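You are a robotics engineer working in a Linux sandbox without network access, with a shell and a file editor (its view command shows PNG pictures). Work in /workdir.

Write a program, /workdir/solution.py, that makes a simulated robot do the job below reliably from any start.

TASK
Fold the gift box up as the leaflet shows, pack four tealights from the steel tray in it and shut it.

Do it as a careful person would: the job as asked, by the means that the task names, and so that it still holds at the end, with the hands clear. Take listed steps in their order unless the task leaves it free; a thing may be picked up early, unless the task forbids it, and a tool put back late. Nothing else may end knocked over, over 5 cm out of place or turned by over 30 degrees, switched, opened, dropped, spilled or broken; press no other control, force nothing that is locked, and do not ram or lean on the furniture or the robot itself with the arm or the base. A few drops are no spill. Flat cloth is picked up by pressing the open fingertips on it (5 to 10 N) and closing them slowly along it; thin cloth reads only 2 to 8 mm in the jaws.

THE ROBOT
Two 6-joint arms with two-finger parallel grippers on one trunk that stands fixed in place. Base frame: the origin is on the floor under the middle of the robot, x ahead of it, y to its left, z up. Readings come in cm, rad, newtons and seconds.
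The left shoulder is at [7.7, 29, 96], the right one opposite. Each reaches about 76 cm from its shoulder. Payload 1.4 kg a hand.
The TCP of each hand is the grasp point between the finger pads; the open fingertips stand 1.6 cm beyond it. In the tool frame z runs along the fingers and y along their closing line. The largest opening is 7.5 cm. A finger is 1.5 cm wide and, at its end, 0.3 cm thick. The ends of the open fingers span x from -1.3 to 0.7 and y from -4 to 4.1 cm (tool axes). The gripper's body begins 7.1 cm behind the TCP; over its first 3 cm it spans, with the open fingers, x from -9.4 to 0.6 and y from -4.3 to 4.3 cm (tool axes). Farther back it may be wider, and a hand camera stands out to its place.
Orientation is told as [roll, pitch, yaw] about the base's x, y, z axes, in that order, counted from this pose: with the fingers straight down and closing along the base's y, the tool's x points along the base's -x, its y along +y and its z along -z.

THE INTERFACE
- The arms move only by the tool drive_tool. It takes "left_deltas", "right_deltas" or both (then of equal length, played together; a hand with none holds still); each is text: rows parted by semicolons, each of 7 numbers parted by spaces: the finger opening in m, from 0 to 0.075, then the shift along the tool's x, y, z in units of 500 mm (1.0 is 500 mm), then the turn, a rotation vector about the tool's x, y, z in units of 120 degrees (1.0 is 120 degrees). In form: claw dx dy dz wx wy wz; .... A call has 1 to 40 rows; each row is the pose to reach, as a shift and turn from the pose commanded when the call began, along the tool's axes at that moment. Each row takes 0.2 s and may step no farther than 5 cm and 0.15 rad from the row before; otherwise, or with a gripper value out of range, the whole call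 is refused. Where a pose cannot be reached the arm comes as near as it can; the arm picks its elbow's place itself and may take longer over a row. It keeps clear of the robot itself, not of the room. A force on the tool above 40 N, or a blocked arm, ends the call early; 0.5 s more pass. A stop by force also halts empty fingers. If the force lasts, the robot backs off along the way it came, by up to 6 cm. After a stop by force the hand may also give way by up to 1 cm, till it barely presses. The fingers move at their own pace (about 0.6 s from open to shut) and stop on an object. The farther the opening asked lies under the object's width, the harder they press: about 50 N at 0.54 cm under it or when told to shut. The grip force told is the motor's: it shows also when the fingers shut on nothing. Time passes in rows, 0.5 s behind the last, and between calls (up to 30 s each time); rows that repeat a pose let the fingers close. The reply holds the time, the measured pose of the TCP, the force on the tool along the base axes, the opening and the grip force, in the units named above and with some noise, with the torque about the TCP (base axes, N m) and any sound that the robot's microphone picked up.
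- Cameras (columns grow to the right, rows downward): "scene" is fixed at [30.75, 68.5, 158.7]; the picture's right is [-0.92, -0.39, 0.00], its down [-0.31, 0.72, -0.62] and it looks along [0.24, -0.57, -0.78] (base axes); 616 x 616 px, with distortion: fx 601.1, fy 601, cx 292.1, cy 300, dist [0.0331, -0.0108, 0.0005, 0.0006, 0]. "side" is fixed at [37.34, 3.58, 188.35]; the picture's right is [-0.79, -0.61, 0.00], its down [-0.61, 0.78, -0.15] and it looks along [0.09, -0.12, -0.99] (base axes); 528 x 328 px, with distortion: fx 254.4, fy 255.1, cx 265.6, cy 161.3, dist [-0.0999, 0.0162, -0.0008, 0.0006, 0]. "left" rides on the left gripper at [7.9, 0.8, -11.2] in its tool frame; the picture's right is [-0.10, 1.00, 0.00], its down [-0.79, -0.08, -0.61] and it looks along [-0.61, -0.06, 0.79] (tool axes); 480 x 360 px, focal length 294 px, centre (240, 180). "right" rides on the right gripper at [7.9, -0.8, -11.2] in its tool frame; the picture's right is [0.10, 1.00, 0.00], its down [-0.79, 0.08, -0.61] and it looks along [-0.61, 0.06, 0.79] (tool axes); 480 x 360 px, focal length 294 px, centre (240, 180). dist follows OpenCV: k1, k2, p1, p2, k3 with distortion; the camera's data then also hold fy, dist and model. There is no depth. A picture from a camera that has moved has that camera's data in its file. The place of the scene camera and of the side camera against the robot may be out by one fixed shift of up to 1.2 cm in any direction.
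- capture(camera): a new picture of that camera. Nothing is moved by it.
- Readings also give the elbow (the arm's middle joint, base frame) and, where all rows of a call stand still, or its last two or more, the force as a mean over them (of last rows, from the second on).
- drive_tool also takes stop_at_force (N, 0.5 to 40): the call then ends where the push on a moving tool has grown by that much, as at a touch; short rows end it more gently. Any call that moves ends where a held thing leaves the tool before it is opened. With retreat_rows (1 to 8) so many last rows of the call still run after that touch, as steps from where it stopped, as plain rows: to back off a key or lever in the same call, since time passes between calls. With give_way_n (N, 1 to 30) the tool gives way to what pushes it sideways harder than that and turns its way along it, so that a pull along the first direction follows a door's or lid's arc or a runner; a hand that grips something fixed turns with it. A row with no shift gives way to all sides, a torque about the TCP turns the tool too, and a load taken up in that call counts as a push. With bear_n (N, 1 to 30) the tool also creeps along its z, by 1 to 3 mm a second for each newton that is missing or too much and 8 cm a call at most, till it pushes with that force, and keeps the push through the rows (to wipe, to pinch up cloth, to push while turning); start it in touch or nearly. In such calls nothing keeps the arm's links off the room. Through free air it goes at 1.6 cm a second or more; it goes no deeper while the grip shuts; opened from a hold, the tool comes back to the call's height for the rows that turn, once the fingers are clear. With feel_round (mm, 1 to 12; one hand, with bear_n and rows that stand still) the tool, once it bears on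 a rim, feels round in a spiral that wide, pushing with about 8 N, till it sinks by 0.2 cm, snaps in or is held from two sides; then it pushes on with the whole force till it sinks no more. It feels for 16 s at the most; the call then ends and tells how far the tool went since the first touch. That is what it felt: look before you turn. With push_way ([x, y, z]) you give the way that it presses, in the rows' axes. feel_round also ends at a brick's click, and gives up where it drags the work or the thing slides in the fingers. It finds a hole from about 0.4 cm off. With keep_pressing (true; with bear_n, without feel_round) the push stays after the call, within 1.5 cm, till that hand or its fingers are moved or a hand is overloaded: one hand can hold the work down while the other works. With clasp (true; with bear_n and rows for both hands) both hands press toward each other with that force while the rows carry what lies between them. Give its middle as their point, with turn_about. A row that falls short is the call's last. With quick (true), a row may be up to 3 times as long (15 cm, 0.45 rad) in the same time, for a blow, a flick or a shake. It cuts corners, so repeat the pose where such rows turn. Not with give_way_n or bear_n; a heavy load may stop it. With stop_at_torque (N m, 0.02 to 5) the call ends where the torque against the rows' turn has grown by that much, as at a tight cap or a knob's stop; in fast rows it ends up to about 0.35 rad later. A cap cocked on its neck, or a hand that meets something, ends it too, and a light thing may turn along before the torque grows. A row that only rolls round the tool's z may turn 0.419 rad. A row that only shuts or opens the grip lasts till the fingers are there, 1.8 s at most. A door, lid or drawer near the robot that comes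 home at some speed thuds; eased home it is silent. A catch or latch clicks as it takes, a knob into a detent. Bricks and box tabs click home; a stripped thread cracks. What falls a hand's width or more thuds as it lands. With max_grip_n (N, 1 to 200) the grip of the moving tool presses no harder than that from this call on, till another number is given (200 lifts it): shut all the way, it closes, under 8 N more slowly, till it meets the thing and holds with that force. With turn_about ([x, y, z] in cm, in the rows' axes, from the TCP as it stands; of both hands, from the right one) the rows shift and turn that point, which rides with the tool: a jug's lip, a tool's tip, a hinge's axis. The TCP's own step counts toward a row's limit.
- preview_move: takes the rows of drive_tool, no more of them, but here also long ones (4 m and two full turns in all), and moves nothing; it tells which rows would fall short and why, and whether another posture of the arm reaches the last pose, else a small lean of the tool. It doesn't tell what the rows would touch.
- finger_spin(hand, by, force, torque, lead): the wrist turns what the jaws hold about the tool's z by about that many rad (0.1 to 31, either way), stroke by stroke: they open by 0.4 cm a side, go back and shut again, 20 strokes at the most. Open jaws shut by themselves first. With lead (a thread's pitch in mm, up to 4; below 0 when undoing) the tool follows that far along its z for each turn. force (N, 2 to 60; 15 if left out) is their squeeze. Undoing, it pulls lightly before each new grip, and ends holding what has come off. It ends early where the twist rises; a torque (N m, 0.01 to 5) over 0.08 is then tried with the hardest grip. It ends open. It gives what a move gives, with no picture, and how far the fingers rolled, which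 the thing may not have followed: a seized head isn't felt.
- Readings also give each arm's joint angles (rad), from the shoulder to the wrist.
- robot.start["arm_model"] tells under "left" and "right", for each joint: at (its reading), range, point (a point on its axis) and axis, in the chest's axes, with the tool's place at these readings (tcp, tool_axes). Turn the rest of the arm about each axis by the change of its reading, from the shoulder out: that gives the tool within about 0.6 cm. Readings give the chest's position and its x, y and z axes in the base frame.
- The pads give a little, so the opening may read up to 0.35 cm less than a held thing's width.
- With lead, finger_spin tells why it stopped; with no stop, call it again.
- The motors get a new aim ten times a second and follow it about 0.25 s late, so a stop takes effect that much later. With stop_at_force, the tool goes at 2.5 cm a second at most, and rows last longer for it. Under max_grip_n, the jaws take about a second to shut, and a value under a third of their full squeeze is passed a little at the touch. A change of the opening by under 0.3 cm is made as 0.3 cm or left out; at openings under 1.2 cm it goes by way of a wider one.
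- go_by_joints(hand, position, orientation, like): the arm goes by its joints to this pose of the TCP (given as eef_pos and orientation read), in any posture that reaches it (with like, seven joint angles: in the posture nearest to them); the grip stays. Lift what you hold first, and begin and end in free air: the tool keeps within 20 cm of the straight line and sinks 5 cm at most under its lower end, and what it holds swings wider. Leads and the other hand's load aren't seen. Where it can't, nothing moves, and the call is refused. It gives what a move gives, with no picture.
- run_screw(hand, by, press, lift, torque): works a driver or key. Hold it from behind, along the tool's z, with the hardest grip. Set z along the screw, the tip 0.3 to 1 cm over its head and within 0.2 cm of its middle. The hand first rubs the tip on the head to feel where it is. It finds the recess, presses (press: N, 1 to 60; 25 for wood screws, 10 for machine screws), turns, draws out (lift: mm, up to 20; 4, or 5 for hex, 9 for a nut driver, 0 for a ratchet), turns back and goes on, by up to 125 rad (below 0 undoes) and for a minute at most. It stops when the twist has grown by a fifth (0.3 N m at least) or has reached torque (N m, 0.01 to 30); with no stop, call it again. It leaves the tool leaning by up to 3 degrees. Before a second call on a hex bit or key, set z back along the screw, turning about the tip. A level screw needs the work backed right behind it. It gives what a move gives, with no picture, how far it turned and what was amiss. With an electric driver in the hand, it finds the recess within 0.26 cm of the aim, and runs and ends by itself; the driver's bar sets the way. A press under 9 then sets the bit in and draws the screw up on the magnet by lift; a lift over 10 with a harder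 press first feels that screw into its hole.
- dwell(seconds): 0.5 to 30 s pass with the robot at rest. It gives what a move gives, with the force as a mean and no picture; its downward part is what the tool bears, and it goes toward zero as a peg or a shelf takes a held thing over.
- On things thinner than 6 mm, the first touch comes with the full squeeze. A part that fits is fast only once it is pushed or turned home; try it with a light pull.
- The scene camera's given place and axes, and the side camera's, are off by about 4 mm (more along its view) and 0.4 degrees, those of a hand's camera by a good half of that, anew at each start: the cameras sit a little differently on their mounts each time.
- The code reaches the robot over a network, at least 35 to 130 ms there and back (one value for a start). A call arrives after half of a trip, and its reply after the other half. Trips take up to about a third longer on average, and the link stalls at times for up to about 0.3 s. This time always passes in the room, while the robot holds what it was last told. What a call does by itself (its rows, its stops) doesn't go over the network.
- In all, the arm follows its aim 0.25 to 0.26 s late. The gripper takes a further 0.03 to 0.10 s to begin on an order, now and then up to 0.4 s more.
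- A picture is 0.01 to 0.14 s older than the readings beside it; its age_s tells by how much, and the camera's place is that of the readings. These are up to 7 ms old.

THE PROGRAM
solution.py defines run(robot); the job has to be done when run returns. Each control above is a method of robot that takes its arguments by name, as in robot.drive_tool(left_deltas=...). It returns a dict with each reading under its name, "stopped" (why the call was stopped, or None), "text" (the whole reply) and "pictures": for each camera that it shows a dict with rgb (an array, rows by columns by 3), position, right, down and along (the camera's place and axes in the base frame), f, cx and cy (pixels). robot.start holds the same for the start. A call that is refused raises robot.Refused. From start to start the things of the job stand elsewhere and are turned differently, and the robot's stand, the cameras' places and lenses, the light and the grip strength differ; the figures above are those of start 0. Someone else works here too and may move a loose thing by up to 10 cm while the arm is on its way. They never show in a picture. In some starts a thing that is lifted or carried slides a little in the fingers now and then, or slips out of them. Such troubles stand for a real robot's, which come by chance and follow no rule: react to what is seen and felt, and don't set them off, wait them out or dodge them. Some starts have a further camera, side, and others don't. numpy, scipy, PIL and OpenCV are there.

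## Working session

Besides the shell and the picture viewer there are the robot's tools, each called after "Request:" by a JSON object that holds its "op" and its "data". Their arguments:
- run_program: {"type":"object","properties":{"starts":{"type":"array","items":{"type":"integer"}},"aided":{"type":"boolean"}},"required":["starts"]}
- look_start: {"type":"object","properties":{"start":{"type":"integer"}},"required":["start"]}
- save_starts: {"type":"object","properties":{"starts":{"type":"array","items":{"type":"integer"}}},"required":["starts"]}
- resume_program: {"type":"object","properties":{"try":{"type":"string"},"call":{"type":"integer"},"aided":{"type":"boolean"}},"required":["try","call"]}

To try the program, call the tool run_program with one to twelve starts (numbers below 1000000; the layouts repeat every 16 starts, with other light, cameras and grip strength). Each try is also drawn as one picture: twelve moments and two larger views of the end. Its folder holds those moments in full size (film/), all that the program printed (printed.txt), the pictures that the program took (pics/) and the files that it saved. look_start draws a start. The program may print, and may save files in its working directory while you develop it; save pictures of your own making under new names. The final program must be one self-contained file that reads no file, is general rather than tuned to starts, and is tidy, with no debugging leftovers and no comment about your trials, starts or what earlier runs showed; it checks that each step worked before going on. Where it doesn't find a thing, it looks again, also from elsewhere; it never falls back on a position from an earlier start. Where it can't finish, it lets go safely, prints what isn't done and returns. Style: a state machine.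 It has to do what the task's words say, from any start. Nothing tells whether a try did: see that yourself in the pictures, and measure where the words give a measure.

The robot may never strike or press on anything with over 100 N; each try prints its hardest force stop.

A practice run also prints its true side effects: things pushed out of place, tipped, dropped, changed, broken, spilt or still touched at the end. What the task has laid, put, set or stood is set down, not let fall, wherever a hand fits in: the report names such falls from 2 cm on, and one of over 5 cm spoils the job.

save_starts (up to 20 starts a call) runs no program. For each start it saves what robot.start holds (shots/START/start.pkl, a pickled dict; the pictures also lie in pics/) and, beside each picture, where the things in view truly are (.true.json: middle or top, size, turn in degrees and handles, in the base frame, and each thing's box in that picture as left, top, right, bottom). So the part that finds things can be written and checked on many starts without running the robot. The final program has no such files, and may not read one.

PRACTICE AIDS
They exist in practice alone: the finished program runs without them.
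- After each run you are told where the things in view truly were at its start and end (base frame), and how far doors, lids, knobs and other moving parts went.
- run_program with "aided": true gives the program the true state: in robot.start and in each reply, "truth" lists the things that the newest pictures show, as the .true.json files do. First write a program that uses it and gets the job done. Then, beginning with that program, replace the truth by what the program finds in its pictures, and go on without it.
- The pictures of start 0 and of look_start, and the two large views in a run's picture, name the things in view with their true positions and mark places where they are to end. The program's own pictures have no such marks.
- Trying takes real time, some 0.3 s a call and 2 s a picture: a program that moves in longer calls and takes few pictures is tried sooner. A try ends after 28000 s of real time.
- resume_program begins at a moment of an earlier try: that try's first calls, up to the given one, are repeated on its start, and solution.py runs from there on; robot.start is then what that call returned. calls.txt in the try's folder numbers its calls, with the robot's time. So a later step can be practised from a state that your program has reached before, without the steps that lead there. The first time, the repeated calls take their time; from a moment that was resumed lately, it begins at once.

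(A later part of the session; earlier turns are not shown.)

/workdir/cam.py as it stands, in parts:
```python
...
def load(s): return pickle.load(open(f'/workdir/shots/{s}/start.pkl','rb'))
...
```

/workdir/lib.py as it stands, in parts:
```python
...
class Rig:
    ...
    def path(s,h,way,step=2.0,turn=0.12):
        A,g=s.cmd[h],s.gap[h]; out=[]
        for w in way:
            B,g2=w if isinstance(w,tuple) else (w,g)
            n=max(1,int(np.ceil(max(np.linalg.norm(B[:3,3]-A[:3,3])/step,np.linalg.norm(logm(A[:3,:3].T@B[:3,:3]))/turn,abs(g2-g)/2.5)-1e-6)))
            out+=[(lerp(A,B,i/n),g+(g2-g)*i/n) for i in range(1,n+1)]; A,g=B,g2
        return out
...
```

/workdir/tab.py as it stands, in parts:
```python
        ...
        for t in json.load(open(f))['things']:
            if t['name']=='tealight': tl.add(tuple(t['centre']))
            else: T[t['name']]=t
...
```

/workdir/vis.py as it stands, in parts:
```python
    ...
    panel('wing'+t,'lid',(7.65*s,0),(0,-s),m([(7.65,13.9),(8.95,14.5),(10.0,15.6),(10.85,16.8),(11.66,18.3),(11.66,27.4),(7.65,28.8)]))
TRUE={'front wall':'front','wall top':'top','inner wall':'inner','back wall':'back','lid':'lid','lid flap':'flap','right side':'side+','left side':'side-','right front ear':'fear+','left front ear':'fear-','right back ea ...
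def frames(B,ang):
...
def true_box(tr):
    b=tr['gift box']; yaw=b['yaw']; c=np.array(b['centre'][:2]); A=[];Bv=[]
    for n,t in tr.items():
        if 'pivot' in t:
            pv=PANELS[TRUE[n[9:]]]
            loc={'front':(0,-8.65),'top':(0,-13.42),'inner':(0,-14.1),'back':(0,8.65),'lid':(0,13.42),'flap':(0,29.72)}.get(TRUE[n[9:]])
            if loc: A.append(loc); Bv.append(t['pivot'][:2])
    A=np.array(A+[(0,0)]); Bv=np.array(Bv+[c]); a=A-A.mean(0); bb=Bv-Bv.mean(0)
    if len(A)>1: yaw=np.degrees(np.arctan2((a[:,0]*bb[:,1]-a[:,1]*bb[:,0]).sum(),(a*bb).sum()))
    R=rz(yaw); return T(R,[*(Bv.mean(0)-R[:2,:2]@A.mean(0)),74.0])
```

View /workdir/v/a.png

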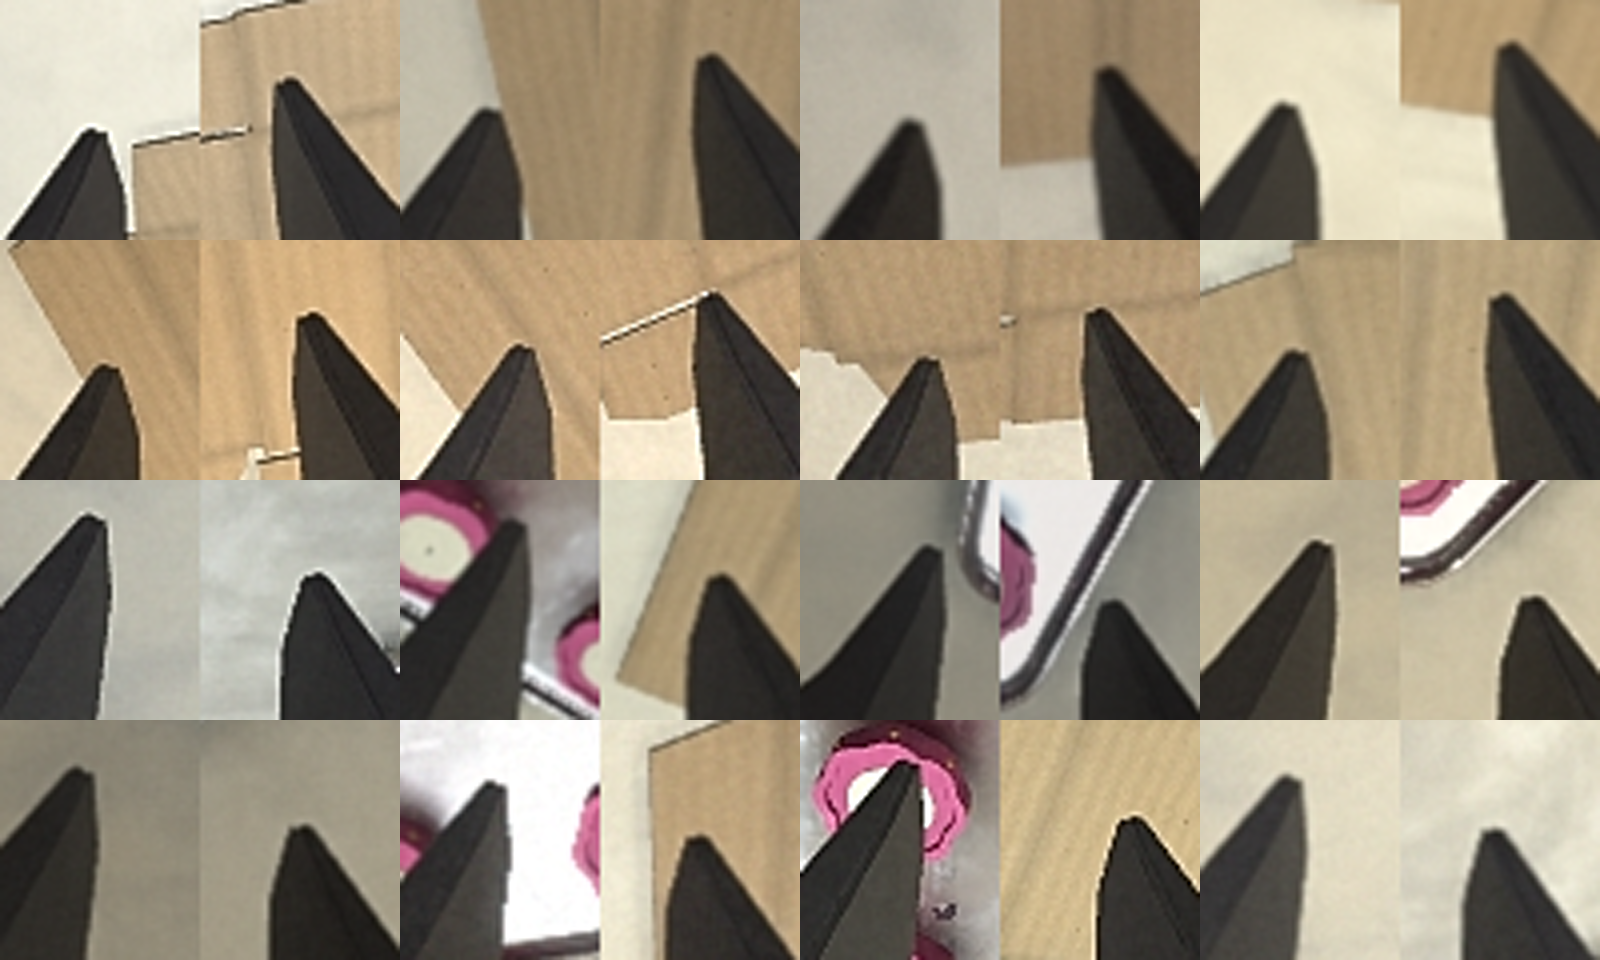

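```bash
cd /workdir; mkdir -p src; cat > src/a_geometry.py <<'E'
import cv2
import numpy as np
from scipy import ndimage
from scipy.spatial.transform import Rotation

# ---------------------------------------------------------------- geometry
# Lengths are in cm, forces in N; angles are in degrees unless they are joint angles.

HANDS = ("left", "right")
FINGERS_DOWN = np.diag([-1.0, 1.0, -1.0])


class Failed(Exception):
    """A step that cannot be finished."""


def rotation(vector):
    return cv2.Rodrigues(np.asarray(vector, float))[0]


def rotation_vector(matrix):
    return Rotation.from_matrix(matrix).as_rotvec()


def rx(degrees):
    return rotation([np.radians(degrees), 0, 0])


def ry(degrees):
    return rotation([0, np.radians(degrees), 0])


def rz(degrees):
    return rotation([0, 0, np.radians(degrees)])


def sin(degrees):
    return np.sin(np.radians(degrees))


def cos(degrees):
    return np.cos(np.radians(degrees))


def wrap(degrees):
    return (degrees + 180) % 360 - 180


def pose(turn=None, place=(0, 0, 0)):
    m = np.eye(4)
    if turn is not None:
        m[:3, :3] = turn
    m[:3, 3] = place
    return m


def inverse(m):
    return pose(m[:3, :3].T, -m[:3, :3].T @ m[:3, 3])


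def apply(m, points):
    return np.asarray(points, float) @ m[:3, :3].T + m[:3, 3]


def turn_about(vector, point):
    r = rotation(vector)
    return pose(r, point - r @ point)


def between(a, b, share):
    turn = rotation(share * rotation_vector(a[:3, :3].T @ b[:3, :3]))
    return pose(a[:3, :3] @ turn, a[:3, 3] + share * (b[:3, 3] - a[:3, 3]))


def apart(a, b):
    """Distance and angle (rad) between two poses."""
    return (np.linalg.norm(b[:3, 3] - a[:3, 3]),
            np.linalg.norm(rotation_vector(a[:3, :3].T @ b[:3, :3])))


def twists_at(axes, point):
    """Unit shifts along three axes (columns) and unit turns about them, through a point."""
    return np.block([[axes.T, np.zeros((3, 3))], [np.cross(point, axes.T), axes.T]])


def attitude(yaw, pitch=0.0, roll=0.0):
    """Tool axes. The fingers' sloping backs face `yaw`, the camera sits opposite;
    a positive pitch leans the hand toward `yaw`, a positive roll toward `yaw` - 90."""
    return rz(yaw) @ ry(pitch) @ rx(roll) @ FINGERS_DOWN


# ---------------------------------------------------------------- arm kinematics

JOINTS = [0, 1, 3, 4, 5, 6]
TIP = pose(place=(0, 0, 1.6))  # the fingertips, seen from the TCP


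class Chain:
    """Kinematics of one arm, up to the point between its fingertips."""

    def __init__(self, model, chest):
        self.zero = np.array(model["at"])[JOINTS]
        self.limits = np.array(model["range"])[JOINTS]
        self.points = apply(chest, np.array(model["point"])[JOINTS])
        axes = np.array(model["axis"])[JOINTS] @ chest[:3, :3].T
        self.axes = axes / np.linalg.norm(axes, axis=1)[:, None]
        tool = Rotation.from_matrix(np.array(model["tool_axes"]).T).as_matrix()
        self.home = chest @ pose(tool, model["tcp"]) @ TIP

    def forward(self, q):
        """The tip's pose, and a point on each joint's axis with that axis."""
        m, points, axes = np.eye(4), np.empty((6, 3)), np.empty((6, 3))
        for i in range(6):
            points[i] = m[:3, :3] @ self.points[i] + m[:3, 3]
            axes[i] = m[:3, :3] @ self.axes[i]
            m = m @ turn_about(self.axes[i] * (q[i] - self.zero[i]), self.points[i])
        return m @ self.home, points, axes

    def tip(self, q):
        return self.forward(q)[0]

    def jacobian(self, q):
        m, points, axes = self.forward(q)
        return np.vstack([np.cross(axes, m[:3, 3] - points).T, axes.T])

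    def guess(self, goal):
        offset = goal[:3, 3] - self.points[0]
        bearing = np.arctan2(offset[1], offset[0])
        fin = np.arctan2(-goal[1, 0], -goal[0, 0])
        roll = np.radians(wrap(np.degrees(fin - bearing)))
        return np.array([bearing, 0.7, 1.5, 0.9, 1.57, np.clip(roll, -2, 2)]) * [
            np.sign(self.axes[0][2]), 1, 1, 1, 1, -np.sign(self.axes[0][2])]

    def solve(self, goal, q, low, high):
        """Joint angles for a tip pose; at a joint's limit the place counts before the attitude."""
        weight = np.array([1, 1, 1, 4, 4, 4.0])
        q = np.clip(q, low, high)
        for _ in range(40):
            m, points, axes = self.forward(q)
            turn = cv2.Rodrigues(goal[:3, :3] @ m[:3, :3].T)[0].ravel()
            error = np.r_[goal[:3, 3] - m[:3, 3], turn] * weight
            jac = np.vstack([np.cross(axes, m[:3, 3] - points).T, axes.T]) * weight[:, None]
            for _ in range(2):
                step = np.linalg.solve(jac.T @ jac + 0.05 * np.eye(6), jac.T @ error)
                held = ((q <= low) & (step < 0)) | ((q >= high) & (step > 0))
                if not held.any():
                    break
                jac[:, held] = 0
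            if np.abs(step).max() < 2e-4:
                break
            q = np.clip(q + step * min(1, 0.3 / np.abs(step).max()), low, high)
        return q
E
cat > src/b_box.py <<'E'


# ---------------------------------------------------------------- the box's cut
# Box frame: origin under the middle of the floor, y toward the lid, z up.
# Panels of the +x side end in "+", their mirror images in "-".

CARD = 0.26
HALF_WIDTH, HALF_LENGTH, WALL = 8.15, 8.65, 4.77
EAR_CREASE, LID_CREASE, FLAP_CREASE, WING_CREASE = 8.32, 13.42, 29.72, 7.65


class Panel:
    """A convex piece of card, hinged on its parent; the outline lies in the flat blank."""

    def __init__(self, parent, pivot, axis, outline):
        self.parent = parent
        self.pivot = np.array([*pivot, CARD / 2])
        self.axis = np.array([*axis, 0.0])
        self.outline = np.array(outline, float)
        sides = np.roll(self.outline, -1, 0) - self.outline
        outward = np.c_[sides[:, 1], -sides[:, 0], np.zeros(len(sides))]
        self.normals = np.vstack([outward, [0, 0, 1], [0, 0, -1]])
        self.levels = np.r_[(outward[:, :2] * self.outline).sum(1), CARD, 0]
        samples, tangents = [], []
        for corner, side in zip(self.outline, sides):
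            length = np.linalg.norm(side)
            count = max(1, int(length / 0.55))
            samples += [[*(corner + side * (i + 0.5) / count), 0] for i in range(count)]
            tangents += [[*(side / length), 0]] * count
        self.samples, self.tangents = np.array(samples), np.array(tangents)


def cut_blank():
    def mirror(outline):
        return [(-x, y) for x, y in outline][::-1]

    def whole(half):
        return half + mirror(half)

    panels = {
        "floor": Panel(None, (0, 0), (1, 0), whole([(8.15, -8.65), (8.15, 8.65)])),
        "front": Panel("floor", (0, -8.65), (-1, 0), whole([(8.2, -13.42), (8.2, -8.65)])),
        "rim": Panel("front", (0, -13.42), (-1, 0), whole([(7.9, -14.1), (8.1, -13.42)])),
        "inner": Panel("rim", (0, -14.1), (-1, 0), whole([(7.55, -18.78), (7.85, -14.1)])),
        "back": Panel("floor", (0, 8.65), (1, 0), whole([(8.15, 8.65), (8.15, 13.42)])),
        "lid": Panel("back", (0, 13.42), (1, 0), whole([(7.65, 13.42), (7.65, 29.72)])),
        "flap": Panel("lid", (0, 29.72), (1, 0), whole([(7.1, 29.72), (6.0, 33.55)])),
    }
    for s, tag in ((1, "+"), (-1, "-")):
        sided = list if s > 0 else mirror
        panels["side" + tag] = Panel("floor", (8.15 * s, 0), (0, -s), sided(
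            [(8.15, -8.32), (12.9, -8.32), (12.9, 8.32), (8.15, 8.32)]))
        panels["front ear" + tag] = Panel("side" + tag, (0, -8.32), (-1, 0), sided(
            [(8.4, -14.3), (11.65, -14.3), (12.7, -12.3), (12.7, -8.32), (8.4, -8.32)]))
        panels["back ear" + tag] = Panel("side" + tag, (0, 8.32), (1, 0), sided(
            [(8.45, 8.32), (12.72, 8.32), (12.72, 11.9), (11.66, 13.78), (8.45, 13.78)]))
        panels["wing" + tag] = Panel("lid", (7.65 * s, 0), (0, -s), sided(
            [(7.65, 13.9), (8.95, 14.5), (10.0, 15.6), (10.85, 16.8), (11.66, 18.3),
             (11.66, 27.4), (7.65, 28.8)]))
    return panels


PANELS = cut_blank()
NAMES = list(PANELS)
HINGES = NAMES[1:]


def hangs_on(name, hinge):
    while name is not None and name != hinge:
        name = PANELS[name].parent
    return name is not None


MOVES_WITH = np.array([[hangs_on(name, hinge) for hinge in HINGES] for name in NAMES], float)


def panel_poses(box, angles):
    poses = {}
    for name, panel in PANELS.items():
        if panel.parent is None:
            poses[name] = box
        else:
            fold = turn_about(panel.axis * np.radians(angles.get(name, 0.0)), panel.pivot)
            poses[name] = poses[panel.parent] @ fold
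    return poses


def first_hits(poses, origin, directions):
    """For each ray the index of the first panel that it meets (or -1), and how far off."""
    depth, index = np.full(len(directions), 1e9), np.full(len(directions), -1)
    for i, (name, panel) in enumerate(PANELS.items()):
        local = inverse(poses[name])
        rate = directions @ local[:3, :3].T @ panel.normals.T
        rate[np.abs(rate) < 1e-9] = 1e-9
        crossing = (panel.levels - panel.normals @ apply(local, origin)) / rate
        enters = np.where(rate < 0, crossing, 0).max(1)
        leaves = np.where(rate > 0, crossing, 1e9).min(1)
        nearer = (enters < leaves) & (enters < depth)
        depth[nearer], index[nearer] = enters[nearer], i
    return index, depth
E
cat > src/c_pictures.py <<'E'


# ---------------------------------------------------------------- pictures

class View:
    """A picture with its lens, and the arm readings that go with it."""

    def __init__(self, name, picture, joints, gaps):
        self.name, self.joints, self.gaps = name, joints, gaps
        self.rgb = picture["rgb"]
        axes = np.c_[picture["right"], picture["down"], picture["along"]]
        self.told = pose(Rotation.from_matrix(axes).as_matrix(), picture["position"])
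        self.focal = np.array([picture["f"], picture.get("fy", picture["f"])])
        self.centre = np.array([picture["cx"], picture["cy"]]) - 0.5
        self.dist = picture.get("dist")
        light = np.log(cv2.GaussianBlur(self.rgb.astype(np.float32), (0, 0), 0.7) + 8)
        # Red over blue, red over green and brightness, all as logarithms.
        self.tones = np.dstack([light[..., 0] - light[..., 2], light[..., 0] - light[..., 1],
                                light.mean(-1)])
        self.card = self.card_tone()

    def card_tone(self):
        tones = self.tones.reshape(-1, 3)[::7]
        warm, red, bright = tones.T
        brown = (warm > 0.25) & (warm < 0.85) & (red > 0.08) & (red < 0.33) & (bright > 4.3)
        if brown.sum() < 30:
            return np.array([0.48, 0.18, 5.0])
        tone = np.array([np.percentile(warm[brown], 70, method="nearest"), 0, 0])
        for _ in range(3):
            tone = np.median(tones[brown & (np.abs(warm - tone[0]) < 0.09)], 0)
        return tone

    def is_card(self, tones):
        warm, red, bright = np.moveaxis(tones - self.card, -1, 0)
        return (warm > -0.15) & (warm < 0.35) & (np.abs(red - 0.02) < 0.11) & (bright > -1.3)

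    def distortion(self, xy):
        k1, k2, p1, p2, k3 = self.dist
        x, y = xy[..., 0], xy[..., 1]
        r = np.minimum(x * x + y * y, 3.0)
        gain = k1 * r + k2 * r ** 2 + k3 * r ** 3
        return np.stack([x * gain + 2 * p1 * x * y + p2 * (r + 2 * x * x),
                         y * gain + p1 * (r + 2 * y * y) + 2 * p2 * x * y], -1)

    def project(self, camera, points):
        local = apply(inverse(camera), points)
        xy = local[..., :2] / np.maximum(local[..., 2:], 1e-3)
        if self.dist is not None:
            xy = xy + self.distortion(xy)
        return np.where(local[..., 2:] > 1, xy * self.focal + self.centre, -1e4)

    def rays(self, camera, pixels):
        seen = xy = (np.asarray(pixels, float) - self.centre) / self.focal
        if self.dist is not None:
            for _ in range(8):
                xy = seen - self.distortion(xy)
        return xy @ camera[:3, :2].T + camera[:3, 2]

    def inside(self, pixels, margin=4):
        size = np.array(self.rgb.shape[1::-1])
        return ((pixels > margin) & (pixels < size - 1 - margin)).all(-1)

    def sample(self, pixels):
        pixels = pixels.astype(np.float32)
        return cv2.remap(self.tones, pixels[..., 0], pixels[..., 1], cv2.INTER_LINEAR,
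                         borderMode=cv2.BORDER_REPLICATE)

    def card_edges(self, camera, poses):
        """The card's edges that should show: points, pixels, outward normals in the picture,
        panel indices, and whether more card lies behind them."""
        parts = [(apply(poses[name], panel.samples), panel.tangents @ poses[name][:3, :3].T,
                  np.tile(poses[name][:3, 2], (len(panel.samples), 1)),
                  np.full(len(panel.samples), i)) for i, (name, panel) in enumerate(PANELS.items())]
        points, tangents, faces, index = (np.concatenate(part) for part in zip(*parts))
        sight = points - camera[:3, 3]
        from_above = (sight * faces).sum(1) < 0
        from_outside = (sight * np.cross(tangents, faces)).sum(1) < 0
        points = points + faces * CARD * (from_above != from_outside)[:, None]
        pixels = self.project(camera, points)
        keep = self.inside(pixels)
        points, tangents, index, pixels, from_above = (
            a[keep] for a in (points, tangents, index, pixels, from_above))
        along = self.project(camera, points + 0.05 * tangents) - pixels
        along /= np.linalg.norm(along, axis=1)[:, None] + 1e-9
        normals = np.c_[-along[:, 1], along[:, 0]] * np.where(from_above, 1, -1)[:, None]
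        probes = np.vstack([pixels + step * normals for step in (-1.0, 2.5, 5.0)])
        hit, depth = (a.reshape(3, -1)
                      for a in first_hits(poses, camera[:3, 3], self.rays(camera, probes)))
        free = (hit[1] < 0) & (hit[2] < 0)
        backed = (hit[1] >= 0) & (hit[2] >= 0) & (depth[1] > depth[0] + 2.0)
        keep = (hit[0] == index) & (free | backed)
        return points[keep], pixels[keep], normals[keep], index[keep], backed[keep]

    def find_edges(self, pixels, normals, backed, reach):
        """How far along its normal each edge is found, and whether it is found."""
        steps = np.arange(-reach - 3, reach + 3.01, 0.5)
        lines = pixels[:, None] + steps[:, None] * normals[:, None]
        along = np.c_[-normals[:, 1], normals[:, 0]][:, None]
        tones = sum(self.sample(lines + k * along) for k in (-1.5, 0, 1.5)) / 3
        near = (tones[:, :-12] + tones[:, 2:-10]) / 2
        far = (tones[:, 12:] + tones[:, 10:-2]) / 2
        change = tones[:, 8:-4] - tones[:, 4:-8]
        steps = steps[6:-6]
        onto_table = (self.is_card(near) & (near[..., 0] - far[..., 0] > 0.1)
                      & (far[..., 2] > self.card[2] - 0.7))
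        onto_card = self.is_card(near) & self.is_card(far)
        score = np.where(backed[:, None], onto_card * np.abs(change[..., 2]) * 1.4,
                         onto_table * (change[..., 2] - 0.8 * change[..., 0]))
        best = np.argmax(score * (1 - 0.4 * (steps / reach) ** 2), 1)
        peak = np.clip(best, 1, len(steps) - 2)
        a, b, c = (score[np.arange(len(pixels)), peak + k] for k in (-1, 0, 1))
        fine = np.clip(0.5 * (c - a) / np.maximum(2 * b - a - c, 1e-6), -0.5, 0.5)
        return steps[peak] + 0.5 * fine, (best == peak) & (b > 0.1)

    def find_fingertip(self, expected):
        """The end of a dark finger that enters the picture from below, or None."""
        left, top = np.round(expected).astype(int) - 16
        bright = self.tones[top:top + 40, left:left + 33, 2]
        dark, ground = np.percentile(bright[-6:], 20), np.median(bright[:8])
        if ground - dark < 0.7 or bright[:5].min() < ground - 0.35:
            return None
        labels, _ = ndimage.label(np.exp(bright) < (np.exp(dark) + np.exp(ground)) / 2)
        rows, columns = np.nonzero(labels == np.bincount(labels[-1][labels[-1] > 0]).argmax())
        end = columns[rows <= rows.min() + 3]
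        if np.ptp(end) > 13:
            return None
        return np.array([left + end.mean(), top + rows.min() - 0.5])
E
cat > src/d_belief.py <<'E'


# ---------------------------------------------------------------- belief

class Belief:
    """An iterated Kalman filter over the box's place, its creases, the table's height,
    and the errors of the joint readings and of the cameras' mounts."""

    PLACE, TABLE, ANGLES, JITTER = slice(0, 3), 3, slice(4, 18), slice(18, 24)
    OFFSETS = {"left": slice(24, 30), "right": slice(30, 36)}
    MOUNTS = {"left": slice(36, 42), "right": slice(42, 48),
              "scene": slice(48, 54), "side": slice(54, 60)}
    JITTER_SPREAD = [0.1] * 3 + [0.004] * 3

    def __init__(self, chains):
        self.chains = chains
        self.x = np.zeros(60)
        spread = np.zeros(60)
        spread[self.PLACE], spread[self.TABLE] = [2, 2, 0.05], 2.0
        spread[self.ANGLES], spread[self.JITTER] = 0.002, self.JITTER_SPREAD
        for hand in HANDS:
            spread[self.OFFSETS[hand]] = np.radians([1.0, 2.0, 2.5, 3.5, 2.0, 2.5])
            spread[self.MOUNTS[hand]] = [0.2, 0.2, 0.3] + [0.005] * 3
        for name in ("scene", "side"):
            spread[self.MOUNTS[name]] = [0.8, 0.8, 1.0] + [0.007] * 3
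        self.cov = np.diag(spread ** 2)

    # -- what is believed

    @property
    def table(self):
        return self.x[self.TABLE]

    @property
    def box(self):
        return pose(rotation([0, 0, self.x[2]]), [self.x[0], self.x[1], self.table])

    @property
    def angles(self):
        return dict(zip(HINGES, np.degrees(self.x[self.ANGLES])))

    def poses(self):
        return panel_poses(self.box, self.angles)

    def doubt(self, hinge):
        i = self.ANGLES.start + HINGES.index(hinge)
        return np.degrees(np.sqrt(self.cov[i, i]))

    def offsets(self, hand):
        return self.x[self.OFFSETS[hand]]

    def camera(self, view):
        """The camera's pose, and how each unknown would move it."""
        twists = np.zeros((len(self.x), 6))
        mount, jitter = self.x[self.MOUNTS[view.name]], self.x[self.JITTER]
        camera = view.told @ pose(rotation(mount[3:]), mount[:3])
        if view.name in HANDS:
            chain, q = self.chains[view.name], view.joints[view.name]
            tip, points, axes = chain.forward(q + self.offsets(view.name))
            camera = tip @ pose(rotation(jitter[3:]), jitter[:3]) @ inverse(chain.tip(q)) @ camera
            twists[self.OFFSETS[view.name]] = np.c_[np.cross(points, axes), axes]
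            twists[self.JITTER] = twists_at(tip[:3, :3], tip[:3, 3])
        twists[self.MOUNTS[view.name]] = twists_at(camera[:3, :3], camera[:3, 3])
        return camera, twists

    # -- what is expected after a deed

    def reset(self, index, value, spread):
        self.x[index] = value
        self.cov[index, :] = self.cov[:, index] = 0
        index = np.arange(len(self.x))[index]
        self.cov[index, index] = np.square(spread)

    def expect_angle(self, hinge, degrees, spread):
        self.reset(self.ANGLES.start + HINGES.index(hinge), np.radians(degrees), np.radians(spread))

    def expect_shift(self, spread, degrees, box=None):
        if box is not None:
            self.x[self.PLACE] = box[0, 3], box[1, 3], np.arctan2(box[1, 0], box[0, 0])
        self.cov[:3, :3] += np.diag([spread, spread, np.radians(degrees)]) ** 2

    # -- what is measured

    def measure(self, jacobian, residual, noise):
        jacobian = np.atleast_2d(jacobian)
        total = jacobian @ self.cov @ jacobian.T + noise ** 2 * np.eye(len(jacobian))
        gain = np.linalg.solve(total, jacobian @ self.cov).T
        self.x += gain @ np.atleast_1d(residual)
        self.cov -= gain @ jacobian @ self.cov
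        self.cov = (self.cov + self.cov.T) / 2

    def see_fingertips(self, view):
        """The hand's own fingertips show how its camera sits."""
        half = view.gaps[view.name] / 2
        for y in ([0.0] if half < 0.05 else [-half - 0.17, half + 0.17] if half > 2 else []):
            tip = self.chains[view.name].tip(view.joints[view.name])
            corner = apply(tip, [0.62, y, -0.1])
            mount = self.x[self.MOUNTS[view.name]]

            def pixel(m):
                return view.project(view.told @ pose(rotation(m[3:]), m[:3]), corner)

            found = view.find_fingertip(pixel(mount))
            if found is not None:
                jacobian = np.zeros((2, len(self.x)))
                jacobian[:, self.MOUNTS[view.name]] = np.transpose(
                    [(pixel(mount + 1e-3 * e) - pixel(mount)) / 1e-3 for e in np.eye(6)])
                self.measure(jacobian, found - pixel(mount), 1.5)

    def hidden(self, view, camera, points):
        """Which points lie behind an arm, or behind the viewing hand's own fingers."""
        hidden = np.zeros(len(points), bool)
        sight = points - camera[:3, 3]
        for hand in HANDS:
            if hand == view.name:
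                continue
            centres, radii = arm_spheres(self.chains[hand], view.joints[hand] + self.offsets(hand))
            centres = centres - camera[:3, 3]
            share = np.clip(sight @ centres.T / (sight ** 2).sum(1)[:, None], 0, 1)
            miss = np.linalg.norm(sight[:, None] * share[..., None] - centres, axis=2)
            hidden |= (miss < radii).any(1)
        return hidden

    def edge_rows(self, view):
        """The edges that should show, with how each unknown would move them in the picture."""
        camera, camera_twists = self.camera(view)
        poses = self.poses()
        edges = view.card_edges(camera, poses)
        clear = ~self.hidden(view, camera, edges[0])
        points, pixels, normals, index, backed = (a[clear] for a in edges)
        slope = np.stack([((view.project(camera, points + 0.01 * e) - pixels) * normals).sum(1)
                          for e in np.eye(3)], 1) / 0.01
        lever = np.c_[slope, np.cross(points, slope)]
        jacobian = -lever @ camera_twists.T
        jacobian[:, :4] = lever @ twists_at(np.eye(3), self.box[:3, 3])[[0, 1, 5, 2]].T
        axes = np.array([poses[h][:3, :3] @ PANELS[h].axis for h in HINGES])
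        pivots = np.array([apply(poses[h], PANELS[h].pivot) for h in HINGES])
        jacobian[:, self.ANGLES] = lever @ np.c_[np.cross(pivots, axes), axes].T * MOVES_WITH[index]
        noise = np.hypot(1.0, 0.15 * np.linalg.norm(slope, axis=1)) * np.where(backed, 1.5, 1)
        return pixels, normals, index, backed, jacobian, noise

    def see(self, view):
        """Fit the card's edges in a picture. Returns, per panel, the edge points that agree
        with the fit and those that should show."""
        if view.name in HANDS:
            self.see_fingertips(view)
        self.reset(self.JITTER, 0, self.JITTER_SPREAD)
        prior, information, cov = self.x.copy(), np.linalg.inv(self.cov), self.cov
        for widest in (45, 32, 22, 15, 10, 7, 5, 3, 3):
            pixels, normals, index, backed, jacobian, noise = self.edge_rows(view)
            if len(pixels) < 6:
                self.x = prior
                return np.zeros(len(NAMES)), np.zeros(len(NAMES))
            doubt = np.sqrt(((jacobian @ self.cov) * jacobian).sum(1))
            reach = int(np.clip(3 * np.percentile(doubt, 90), 3, widest))
            offsets, found = view.find_edges(pixels, normals, backed, reach)
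            found &= np.abs(offsets) < 3 * doubt + 3
            width = np.minimum(3 * doubt + 3, reach)
            step = np.zeros(len(prior))
            for share in (1, 0.6, 0.4, 0.3):
                miss = offsets - jacobian @ step
                weight = (found / (1 + (miss / (share * width)) ** 2) ** 2
                          / np.maximum(noise, width / 3) ** 2)
                cov = np.linalg.inv(information + jacobian.T @ (jacobian * weight[:, None]))
                step = cov @ (jacobian.T @ (weight * offsets) - information @ (self.x - prior))
            self.x += step
        self.cov = (cov + cov.T) / 2
        agree = found & (np.abs(offsets - jacobian @ step) < 1.5)
        return (np.bincount(index[agree], minlength=len(NAMES)),
                np.bincount(index, minlength=len(NAMES)))


# Spheres that cover the hand: x, y, z from the fingertips, and a radius.
HAND_SPHERES = np.array([
    (-0.5, 0, -1, 1.3), (-1.5, 0, -3.5, 2.5), (-2, 0, -7, 3.5), (-6.5, 0, -7, 3.5),
    (-2, 3, -9, 3), (-2, -3, -9, 3), (-7, 3, -9, 3), (-7, -3, -9, 3),
    (-4.4, 0, -13, 3.5), (-4.4, 0, -17, 3.8), (2, 0, -12.8, 1.2), (5, 0, -12.8, 1.2),
    (7.9, 0, -12.8, 2.2)])


def arm_spheres(chain, q):
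    tip, points, _ = chain.forward(q)
    links = [a + (b - a) * share for a, b in zip(points[1:4], points[2:5])
             for share in np.linspace(0, 1, 6)]
    return (np.vstack([apply(tip, HAND_SPHERES[:, :3]), links]),
            np.r_[HAND_SPHERES[:, 3], np.full(len(links), 4.5)])
E
cat > src/e_arms.py <<'E'


# ---------------------------------------------------------------- moving the arms

STIFFNESS = np.array([80, 80, 80, 12, 10, 10.0])  # of the joints, N m per rad
DEAD_BAND = np.array([0.006, 0.024, 0.016, 0.026, 0.019, 0.016])  # from their friction, rad


class Stop:
    """A place on a hand's way: the tip's pose, the opening and the force to push with."""

    def __init__(self, tip, gap=None, force=(0, 0, 0), speed=2.5):
        self.tip, self.gap, self.force, self.speed = tip, gap, np.array(force, float), speed


class Arm:
    """Turns ways of the true fingertips into commands that allow for the joints' offsets,
    friction and softness."""

    def __init__(self, hand, chain, belief, reply):
        self.hand, self.chain, self.belief = hand, chain, belief
        self.read(reply)
        self.command = chain.tip(self.joints)
        self.aim, self.lead = self.joints.copy(), np.zeros(6)
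        self.gap, self.force = self.opening, np.zeros(3)

    def read(self, reply):
        self.joints = np.array(reply[self.hand + "_joint angles"])[JOINTS]
        self.opening = reply[self.hand + "_finger_gap"]
        self.squeeze = reply[self.hand + "_grip_force"]

    @property
    def tip(self):
        return self.chain.tip(self.joints + self.belief.offsets(self.hand))

    @property
    def aimed_tip(self):
        return self.chain.tip(self.aim + self.belief.offsets(self.hand))

    def solve(self, tip, near=None):
        """The joint readings at which the true fingertips stand at a pose."""
        offsets = self.belief.offsets(self.hand)
        low, high = self.chain.limits.T + offsets + [[0.06], [-0.06]]
        low[2] = max(low[2], 0.5)
        start = self.chain.guess(tip) if near is None else near + offsets
        return self.chain.solve(tip, start, low, high) - offsets

    def shortfall(self, tip):
        return apart(tip, self.chain.tip(self.solve(tip) + self.belief.offsets(self.hand)))

    def steps(self, stops):
        """Joint aims, openings and forces, one for each row."""
        tip, q, gap, force, steps = self.aimed_tip, self.aim, self.gap, self.force, []
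        for stop in stops:
            end_gap = gap if stop.gap is None else stop.gap
            distance, angle = apart(tip, stop.tip)
            count = int(np.ceil(max(distance / stop.speed, angle / min(0.13, 0.1 * stop.speed),
                                    abs(end_gap - gap) / 2.5, 0.1) - 0.05))
            for i in range(1, count + 1):
                share = i / count
                q = self.solve(between(tip, stop.tip, share), q)
                steps.append((q, gap + share * (end_gap - gap), force + share * (stop.force - force)))
            tip, gap, force = stop.tip, end_gap, stop.force
        return steps

    def command_for(self, q, lead, force):
        torque = self.chain.jacobian(q)[:3].T @ force / 100
        low, high = self.chain.limits.T + [[0.005], [-0.005]]
        return self.chain.tip(np.clip(q + lead + torque / STIFFNESS, low, high))

    def commands(self, steps):
        """Lead each joint by its dead band in the way that it goes."""
        rows = []
        for q, gap, force in steps:
            rate = np.clip((q - self.aim) / 0.003, -1, 1)
            self.lead = rate * DEAD_BAND + (1 - np.abs(rate)) * self.lead * 0.7
            self.aim, self.gap, self.force = q, gap, force
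            rows.append((self.command_for(q, self.lead, force), gap))
        return rows

    def correction(self):
        """A row that takes up what the joints still lack of their aims."""
        lack = self.aim - self.joints
        onward = np.sign(lack) * np.maximum(np.sign(lack) * self.lead + np.abs(lack), DEAD_BAND)
        self.lead = np.where(np.abs(lack) > 0.003, np.clip(onward, -2 * DEAD_BAND, 2 * DEAD_BAND),
                             0.5 * self.lead)
        return [(self.command_for(self.aim, self.lead, self.force), self.gap)]


class Stopped(Exception):
    """A move that the robot cut short."""


class Body:
    """The robot: both arms and the cameras."""

    def __init__(self, robot):
        self.robot = robot
        start = robot.start
        chest = pose(np.array(start["chest axes"]).T, start["chest position"])
        chains = {hand: Chain(start["arm_model"][hand], chest) for hand in HANDS}
        self.belief = Belief(chains)
        self.arms = {hand: Arm(hand, chains[hand], self.belief, start) for hand in HANDS}
        self.fixed_cameras = [name for name in start["pictures"] if name not in HANDS]
        self.heard = ""

    def call(self, control, **arguments):
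        reply = getattr(self.robot, control)(**arguments)
        if "left_joint angles" in reply:
            for arm in self.arms.values():
                arm.read(reply)
        self.heard += "".join(line for line in reply["text"].split("\n") if "sound" in line)
        return reply

    def view(self, name):
        picture = self.call("capture", camera=name)["pictures"][name]
        return View(name, picture, {hand: arm.joints for hand, arm in self.arms.items()},
                    {hand: arm.opening for hand, arm in self.arms.items()})

    def wait(self, seconds):
        self.call("dwell", seconds=seconds)

    def play(self, rows, **options):
        """Send rows (tip pose, opening) for one hand or both, split where they step too far."""
        length = max(len(r) for r in rows.values())
        rows = {hand: r + r[-1:] * (length - len(r)) for hand, r in rows.items()}
        last = {hand: self.arms[hand].command for hand in rows}
        fine = {hand: [] for hand in rows}
        to_tcp = inverse(TIP)
        for i in range(length):
            spans = [apart(last[hand] @ to_tcp, rows[hand][i][0] @ to_tcp) for hand in rows]
            parts = int(max(max(d / 4.7, a / 0.147) for d, a in spans)) + 1
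            for hand in rows:
                tip, gap = rows[hand][i]
                fine[hand] += [(between(last[hand], tip, (k + 1) / parts), gap) for k in range(parts)]
                last[hand] = tip
        for first in range(0, len(next(iter(fine.values()))), 40):
            texts = {}
            for hand, all_rows in fine.items():
                origin, lines = inverse(self.arms[hand].command @ to_tcp), []
                for tip, gap in all_rows[first:first + 40]:
                    delta = origin @ tip @ to_tcp
                    numbers = np.r_[np.clip(gap, 0, 7.5) / 100, delta[:3, 3] / 50,
                                    rotation_vector(delta[:3, :3]) / np.radians(120)]
                    lines.append(" ".join(f"{n:.6f}" for n in numbers))
                    self.arms[hand].command = tip
                texts[hand + "_deltas"] = "; ".join(lines)
            reply = self.call("drive_tool", **texts, **options)
            if reply["stopped"]:
                raise Stopped(reply["stopped"])

    def move(self, hand, *stops, **options):
        self.move_both({hand: stops}, **options)

    def move_both(self, ways, **options):
        self.play({hand: self.arms[hand].commands(self.arms[hand].steps(stops))
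                   for hand, stops in ways.items()}, **options)

    def settle(self, hand, tolerance=0.2, tries=3):
        """Bring a hand that is in free air to where it was sent."""
        arm = self.arms[hand]
        for _ in range(tries):
            if apart(arm.tip, arm.aimed_tip)[0] < tolerance:
                break
            self.play({hand: arm.correction()})

    def swing(self, hand, tip):
        """Go by the joints; this also makes the robot's own aim known again."""
        arm = self.arms[hand]
        q = arm.solve(tip)
        command = arm.chain.tip(q)
        tcp = command @ inverse(TIP)
        self.call("go_by_joints", hand=hand, position=tcp[:3, 3].tolist(),
                  orientation=Rotation.from_matrix(tcp[:3, :3] @ FINGERS_DOWN).as_euler("xyz").tolist(),
                  like=np.insert(q, 2, 0).tolist())
        arm.command, arm.aim, arm.lead, arm.force = command, q, np.zeros(6), np.zeros(3)
E
cat > dev.py <<'E'
"""Development helpers (not part of the solution)."""
import glob, pickle, os, sys
SRC=''.join(open(f).read() for f in sorted(glob.glob('/workdir/src/*.py')))
exec(compile(SRC,'/workdir/v/all.py','exec'),globals())
open('/workdir/v/all.py','w').write(SRC)
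np.set_printoptions(linewidth=220,suppress=True,precision=2)
TRUE={'front wall':'front','wall top':'rim','inner wall':'inner','back wall':'back','lid':'lid','lid flap':'flap','right side':'side+','left side':'side-','right front ear':'front ear+','left front ear':'front ear-','right back ear':'back ear+','left back ear':'back ear-','right lid wing':'wing+','left lid wing':'wing-'}
def short(n): return n.replace('front ear','fe').replace('back ear','be').replace('side','s').replace('wing','w')
class Spy:
    """Wraps the robot: counts calls, keeps the truth."""
    def __init__(s,robot,n=0):
        s.r=robot; s.start=robot.start; s.Refused=robot.Refused; s.n=n; s.truth={}; s.lights=[]; s.last=robot.start; s.note(robot.start)
    def note(s,r):
        if 't' in r: s.last=r
        for t in r.get('truth') or []: s.truth[t['name']]=dict(t,n=s.n)
        if r.get('truth'): s.lights=[t for t in r['truth'] if t['name']=='tealight']
        txt=[l for l in r.get('text','').split('\n') if any(w in l for w in('short','sound','stop','clear'))]
        if txt or r.get('stopped'): print('   [%d] !!'%s.n,r.get('stopped'),txt)
    def __getattr__(s,k):
        def f(**a):
            s.n+=1; r=getattr(s.r,k)(**a); s.note(r); return r
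        return f
    def angles(s): return ' '.join('%s=%.0f%s'%(short(TRUE[n[9:]]),t['now'],'' if t['n']==s.n else '?') for n,t in sorted(s.truth.items()) if 'now' in t and abs(t['now'])>1)
    def box(s):
        b=s.truth.get('gift box'); return '' if not b else '%s %.0f tilt %s'%(b['centre'],b['yaw'],b['tilt'])
def draw(belief,view,k=1):
    im=cv2.resize(view.rgb[:,:,::-1],None,fx=k,fy=k,interpolation=cv2.INTER_CUBIC).copy()
    pix,nor,idx,backed,_,_=belief.edge_rows(view)
    if len(pix):
        off,ok=view.find_edges(pix,nor,backed,3); ok&=np.abs(off)<1.5
        for a,c,o in zip(pix,backed,ok): cv2.circle(im,tuple(((a+.5)*k*8).astype(int)-4),9,((255,0,0) if c else (0,160,0)) if o else (0,0,255),-1,cv2.LINE_AA,3)
    return im
def say(body,hand,tag=''):
    a=body.arms[hand]; I=inverse(body.belief.box); p=(I@a.tip)[:3,3]; d=(I@a.aimed_tip)[:3,3]; spy=body.robot
    r=np.degrees(I[:3,:3]@rotation_vector(a.tip[:3,:3]@a.aimed_tip[:3,:3].T))
    print('[%d] %-12s %s tip %s err %s rot %s gap %.2f | %s | %s'%(spy.n,tag,hand[0],p,p-d,np.round(r),a.opening,spy.angles(),spy.box()))
def look(body,name,tag='',k=1):
    v=body.view(name); b=body.belief; ag,sh=b.see(v)
    cv2.imwrite('fit_%03d_%s.png'%(body.robot.n,name),draw(b,v,k))
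    print('[%d] look %s %s %d/%d box %s %.1f table %.2f | %s'%(body.robot.n,name,tag,ag.sum(),sh.sum(),b.x[:2],np.degrees(b.x[2]),b.table,' '.join('%s=%.0f~%.0f'%(short(h),a,b.doubt(h)) for h,a in b.angles.items() if abs(a)>2)))
    return v
def save(obj,body,name):
    r=body.robot; body.robot=None
    pickle.dump((obj,body,r.n,r.truth),open(name+'.pkl','wb')); body.robot=r; print('CHECKPOINT',name,'call',r.n)
def restore(path,robot):
    obj,body,n,truth=pickle.load(open(path,'rb')); body.robot=Spy(robot,n); body.robot.truth={**truth,**body.robot.truth}; return obj,body
E
cat > solution.py <<'E'
import sys; sys.path.insert(0,'/workdir')
from dev import *
def run(robot):
    spy=Spy(robot); b=Body(spy); be=b.belief; t=spy.truth['gift box']
    be.x[:4]=[*t['centre'][:2],np.radians(t['yaw']),74]; be.reset(3,74,0.1)
    L,R=HANDS
    def S(p,yaw,pitch=0,roll=0,gap=None,F=(0,0,0),v=2.5): return Stop(be.box@pose(attitude(yaw,pitch,roll),p),gap,be.box[:3,:3]@F,v)
    b.swing(L,S([0,-3,14],150,10).tip); b.swing(R,S([0,22,14],230,10).tip)
    look(b,'scene'); look(b,R); look(b,L)
    b.move_both({L:[S([-10,-8,12],200,15,gap=0)],R:[S([0,12,12],270,-10)]}); look(b,L); look(b,R)
    b.move_both({L:[S([-12,-3,8],180,10)],R:[S([-1,3,5],230,-35,gap=0)]}); look(b,L); look(b,R)
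    print(np.degrees(be.offsets(L)),np.degrees(be.offsets(R)),be.x[36:48])
    b.move(R,S([-2,1,1],230,-35)); say(b,R); b.settle(R); say(b,R)
    b.move(R,S([-2,1,0.26],230,-35,v=0.5),S([-2,1,0.26],230,-35,F=(0,0,-10))); say(b,R)
    b.move(L,S([-14.3,-2,1],180)); say(b,L); b.settle(L); say(b,L)
    b.move(L,S([-14.3,-2,0],180,v=0.5),S([-14.3,-2,0],180,F=(0,0,-1))); say(b,L)
    b.move(L,S([-13.6,-2,0],180,F=(1,0,-0.5),v=0.3),S([-13.6,-2,0],180,F=(3,0,0))); say(b,L,'pre')
    b.view('side'); save(None,b,'pre')
    def arc(a,N=3,r=4.75): return S([-8.15-0.7-r*cos(a),-2,r*sin(a)],180,F=(N*cos(a)+0.5*sin(a),0,-N*sin(a)+0.5*cos(a)),v=0.4)
    for a in (5,10,20,30,45): b.move(L,arc(a)); say(b,L,'a=%d'%a)
    b.view(L)
    for x in (-10.5,-9,-7.5,-6): b.move(L,S([x,-2,3.0],180,F=(1,0,0),v=0.5)); say(b,L,'x=%.1f'%x)
    b.view(L); b.view(R); b.view('side')
    for x in (-7,-8,-9,-10,-11,-14): b.move(L,S([x,-2,3.0],180,v=0.5)); say(b,L,'x=%.1f'%x)
    b.wait(3); say(b,L,'wait'); b.wait(20); say(b,L,'wait20')
    b.view(L)
E
python3 -c "import dev"
```

```text
(no output)
```

Request:
{"op": "run_program", "data": {"starts": [4], "aided": true}}

```text
start 4: the program ran to its end; ended at 62 s after 44 calls; force stops 0; side effects: gift is still touched; picture: runs/007_start4/film.png
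truly, at the start (base frame, cm): gift box middle [36.0, 14.0, 74.1], turned -172.0 degrees; tealight middle [29.7, -34.6, 75.4], turned 81.0 degrees; gift box inside top [36.0, 13.8, 74.3], turned -172.0 degrees; tealight middle [41.8, -36.0, 75.4], turned 61.0 degrees; tealight middle [35.9, -29.2, 75.4], turned 101.0 degrees; tealight middle [35.6, -41.4, 75.4], turned 41.0 degrees; steel tray middle [35.7, -35.3, 74.6], turned -139.0 degrees; gift box right lid wing middle [29.5, -9.1, 74.1], turned to 0.0 degrees (shut 90.0, open 0.0); gift box right back ear middle [27.1, 1.6, 74.1], turned to 0.0 degrees (shut 90.0, open 0.0); gift box lid middle [39.0, -7.5, 74.1], turned to 0.0 degrees (shut 90.0, open 0.0); gift box back wall middle [37.5, 3.0, 74.1], turned to -0.0 degrees (shut 90.0, open 0.0); gift box right side middle [25.5, 12.5, 74.1], turned to 0.0 degrees (shut 90.0, open 0.0); gift box lid flap middle [40.4, -17.5, 74.1], turned to 0.0 degrees (shut 90.0, open 0.0); gift box left lid wing middle [48.5, -6.5, 74.1], turned to 0.0 degrees (shut 90.0, open 0.0); gift box left back ear middle [47.9, 4.5, 74.1], turned to 0.0 degrees (shut 90.0, open 0.0); gift box right front ear middle [24.0, 23.6, 74.1], turned to -0.0 degrees (shut 90.0, open 0.0)
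truly, at the end (base frame, cm): gift box middle [36.1, 14.1, 74.1], turned -172.0 degrees; tealight middle [29.7, -34.6, 75.4], turned 81.0 degrees; gift box inside top [36.1, 13.9, 74.3], turned -172.0 degrees; tealight middle [41.8, -36.0, 75.4], turned 61.0 degrees; tealight middle [35.9, -29.2, 75.4], turned 101.0 degrees; tealight middle [35.6, -41.4, 75.4], turned 41.0 degrees; gift box left side middle [46.5, 15.6, 74.2], turned to 1.4 degrees (shut 90.0, open 0.0); gift box back wall middle [37.6, 3.1, 74.1], turned to 0.0 degrees (shut 90.0, open 0.0); gift box left front ear middle [44.9, 26.7, 74.2], turned to 0.0 degrees (shut 90.0, open 0.0); gift box right side middle [25.6, 12.6, 74.1], turned to 0.0 degrees (shut 90.0, open 0.0); gift box left back ear middle [48.1, 4.7, 74.2], turned to 0.0 degrees (shut 90.0, open 0.0); gift box front wall middle [34.5, 25.1, 74.1], turned to -0.0 degrees (shut 90.0, open 0.0); gift box right back ear middle [27.2, 1.7, 74.2], turned to 0.0 degrees (shut 90.0, open 0.0); gift box wall top middle [34.1, 27.8, 74.2], turned to -0.0 degrees (shut 90.0, open 0.0); gift box right front ear middle [24.0, 23.7, 74.2], turned to -0.0 degrees (shut 90.0, open 0.0); gift box inner wall middle [33.7, 30.4, 74.2], turned to -0.0 degrees (shut 90.0, open 0.0)
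truly, parts that move: gift box right lid wing turns from 90 (shut) to 0 (open) degrees: 0 at the start, 0 to 0 on the way, 0 at the end; gift box right back ear turns from 90 (shut) to 0 (open) degrees: 0 at the start, 0 to 0 on the way, 0 at the end; gift box lid turns from 90 (shut) to 0 (open) degrees: 0 at the start, 0 to 0 on the way, -0 at the end; gift box back wall turns from 90 (shut) to 0 (open) degrees: -0 at the start, -0 to -0 on the way, 0 at the end; gift box right side turns from 90 (shut) to 0 (open) degrees: 0 at the start, 0 to 0 on the way, 0 at the end; gift box lid flap turns from 90 (shut) to 0 (open) degrees: 0 at the start, 0 to 0 on the way, 0 at the end; gift box left lid wing turns from 90 (shut) to 0 (open) degrees: 0 at the start, 0 to 0 on the way, 0 at the end; gift box left back ear turns from 90 (shut) to 0 (open) degrees: 0 at the start, 0 to 0 on the way, 0 at the end
.00 |  | [36.0, 14.0, 74.1] -172 tilt 0
[21] pre          l tip [-13.68  -2.1   -0.09] err [-0.08 -0.1  -0.09] rot [ 0. -0.  0.] gap 0.00 |  | [36.0, 14.0, 74.1] -172 tilt 0
CHECKPOINT pre call 22
[23] a=5          l tip [-13.47  -2.19  -0.05] err [ 0.12 -0.19 -0.46] rot [-0. -1.  0.] gap 0.00 |  | [36.0, 14.0, 74.1] -172 tilt 0
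[24] a=10         l tip [-13.44  -2.2    0.02] err [ 0.09 -0.2  -0.8 ] rot [-0. -1.  0.] gap 0.00 | s-=1 | [36.0, 14.0, 74.1] -172 tilt 0
[25] a=20         l tip [-10.87  -2.8    0.67] err [ 2.44 -0.8  -0.96] rot [-2. -5. -0.] gap 0.00 | s-=1 | [36.0, 14.0, 74.1] -172 tilt 0
[26] a=30         l tip [-10.54  -2.82   1.3 ] err [ 2.42 -0.82 -1.08] rot [-2. -6. -0.] gap 0.00 | s-=1 | [36.0, 14.0, 74.1] -172 tilt 0
[27] a=45         l tip [-10.1   -2.76   1.94] err [ 2.11 -0.76 -1.42] rot [-2. -5. -0.] gap 0.00 | s-=1 | [36.0, 14.0, 74.1] -172 tilt 0
[29] x=-10.5      l tip [-9.53 -2.41  2.27] err [ 0.97 -0.41 -0.73] rot [-1. -2.  0.] gap 0.00 | s-=1 | [36.0, 14.0, 74.1] -172 tilt 0
[30] x=-9.0       l tip [-8.04 -2.32  2.28] err [ 0.96 -0.32 -0.72] rot [-1. -2.  0.] gap 0.00 | s-=1 | [36.0, 14.0, 74.1] -172 tilt 0
[31] x=-7.5       l tip [-6.57 -2.31  2.38] err [ 0.93 -0.31 -0.62] rot [-1. -2.  0.] gap 0.00 | s-=1 | [36.0, 14.0, 74.1] -172 tilt 0
[32] x=-6.0       l tip [-6.4  -2.19  2.34] err [-0.4  -0.19 -0.66] rot [0. 0. 1.] gap 0.00 | s-=1 | [36.0, 14.0, 74.1] -172 tilt 0
[36] x=-7.0       l tip [-7.36 -2.13  3.24] err [-0.36 -0.13  0.24] rot [0. 0. 0.] gap 0.00 | s-=1 | [36.0, 14.0, 74.1] -172 tilt 0
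[37] x=-8.0       l tip [-7.9  -2.    3.15] err [ 0.1  -0.    0.15] rot [-0.  0. -0.] gap 0.00 | s-=1 | [36.0, 14.0, 74.1] -172 tilt 0
[38] x=-9.0       l tip [-9.   -1.94  3.23] err [-0.    0.06  0.23] rot [ 0.  0. -0.] gap 0.00 | s-=1 | [36.0, 14.0, 74.1] -172 tilt 0
[39] x=-10.0      l tip [-9.99 -1.96  3.2 ] err [0.01 0.04 0.2 ] rot [-0.  0. -0.] gap 0.00 | s-=1 | [36.0, 14.0, 74.1] -172 tilt 0
[40] x=-11.0      l tip [-10.96  -1.9    3.13] err [0.04 0.1  0.13] rot [-0.  0. -0.] gap 0.00 | s-=1 | [36.0, 14.0, 74.1] -172 tilt 0
[41] x=-14.0      l tip [-13.92  -1.95   3.24] err [0.08 0.05 0.24] rot [-0.  0. -0.] gap 0.00 | s-=1 | [36.0, 14.0, 74.1] -172 tilt 0
[42] wait         l tip [-13.84  -2.09   3.26] err [ 0.16 -0.09  0.26] rot [-0.  0. -0.] gap 0.00 | s-=1 | [36.0, 14.0, 74.1] -172 tilt 0
[43] wait20       l tip [-13.93  -2.16   3.15] err [ 0.07 -0.16  0.15] rot [-0.  0. -0.] gap 0.00 | s-=1 | [36.1, 14.1, 74.1] -172 tilt 0
```

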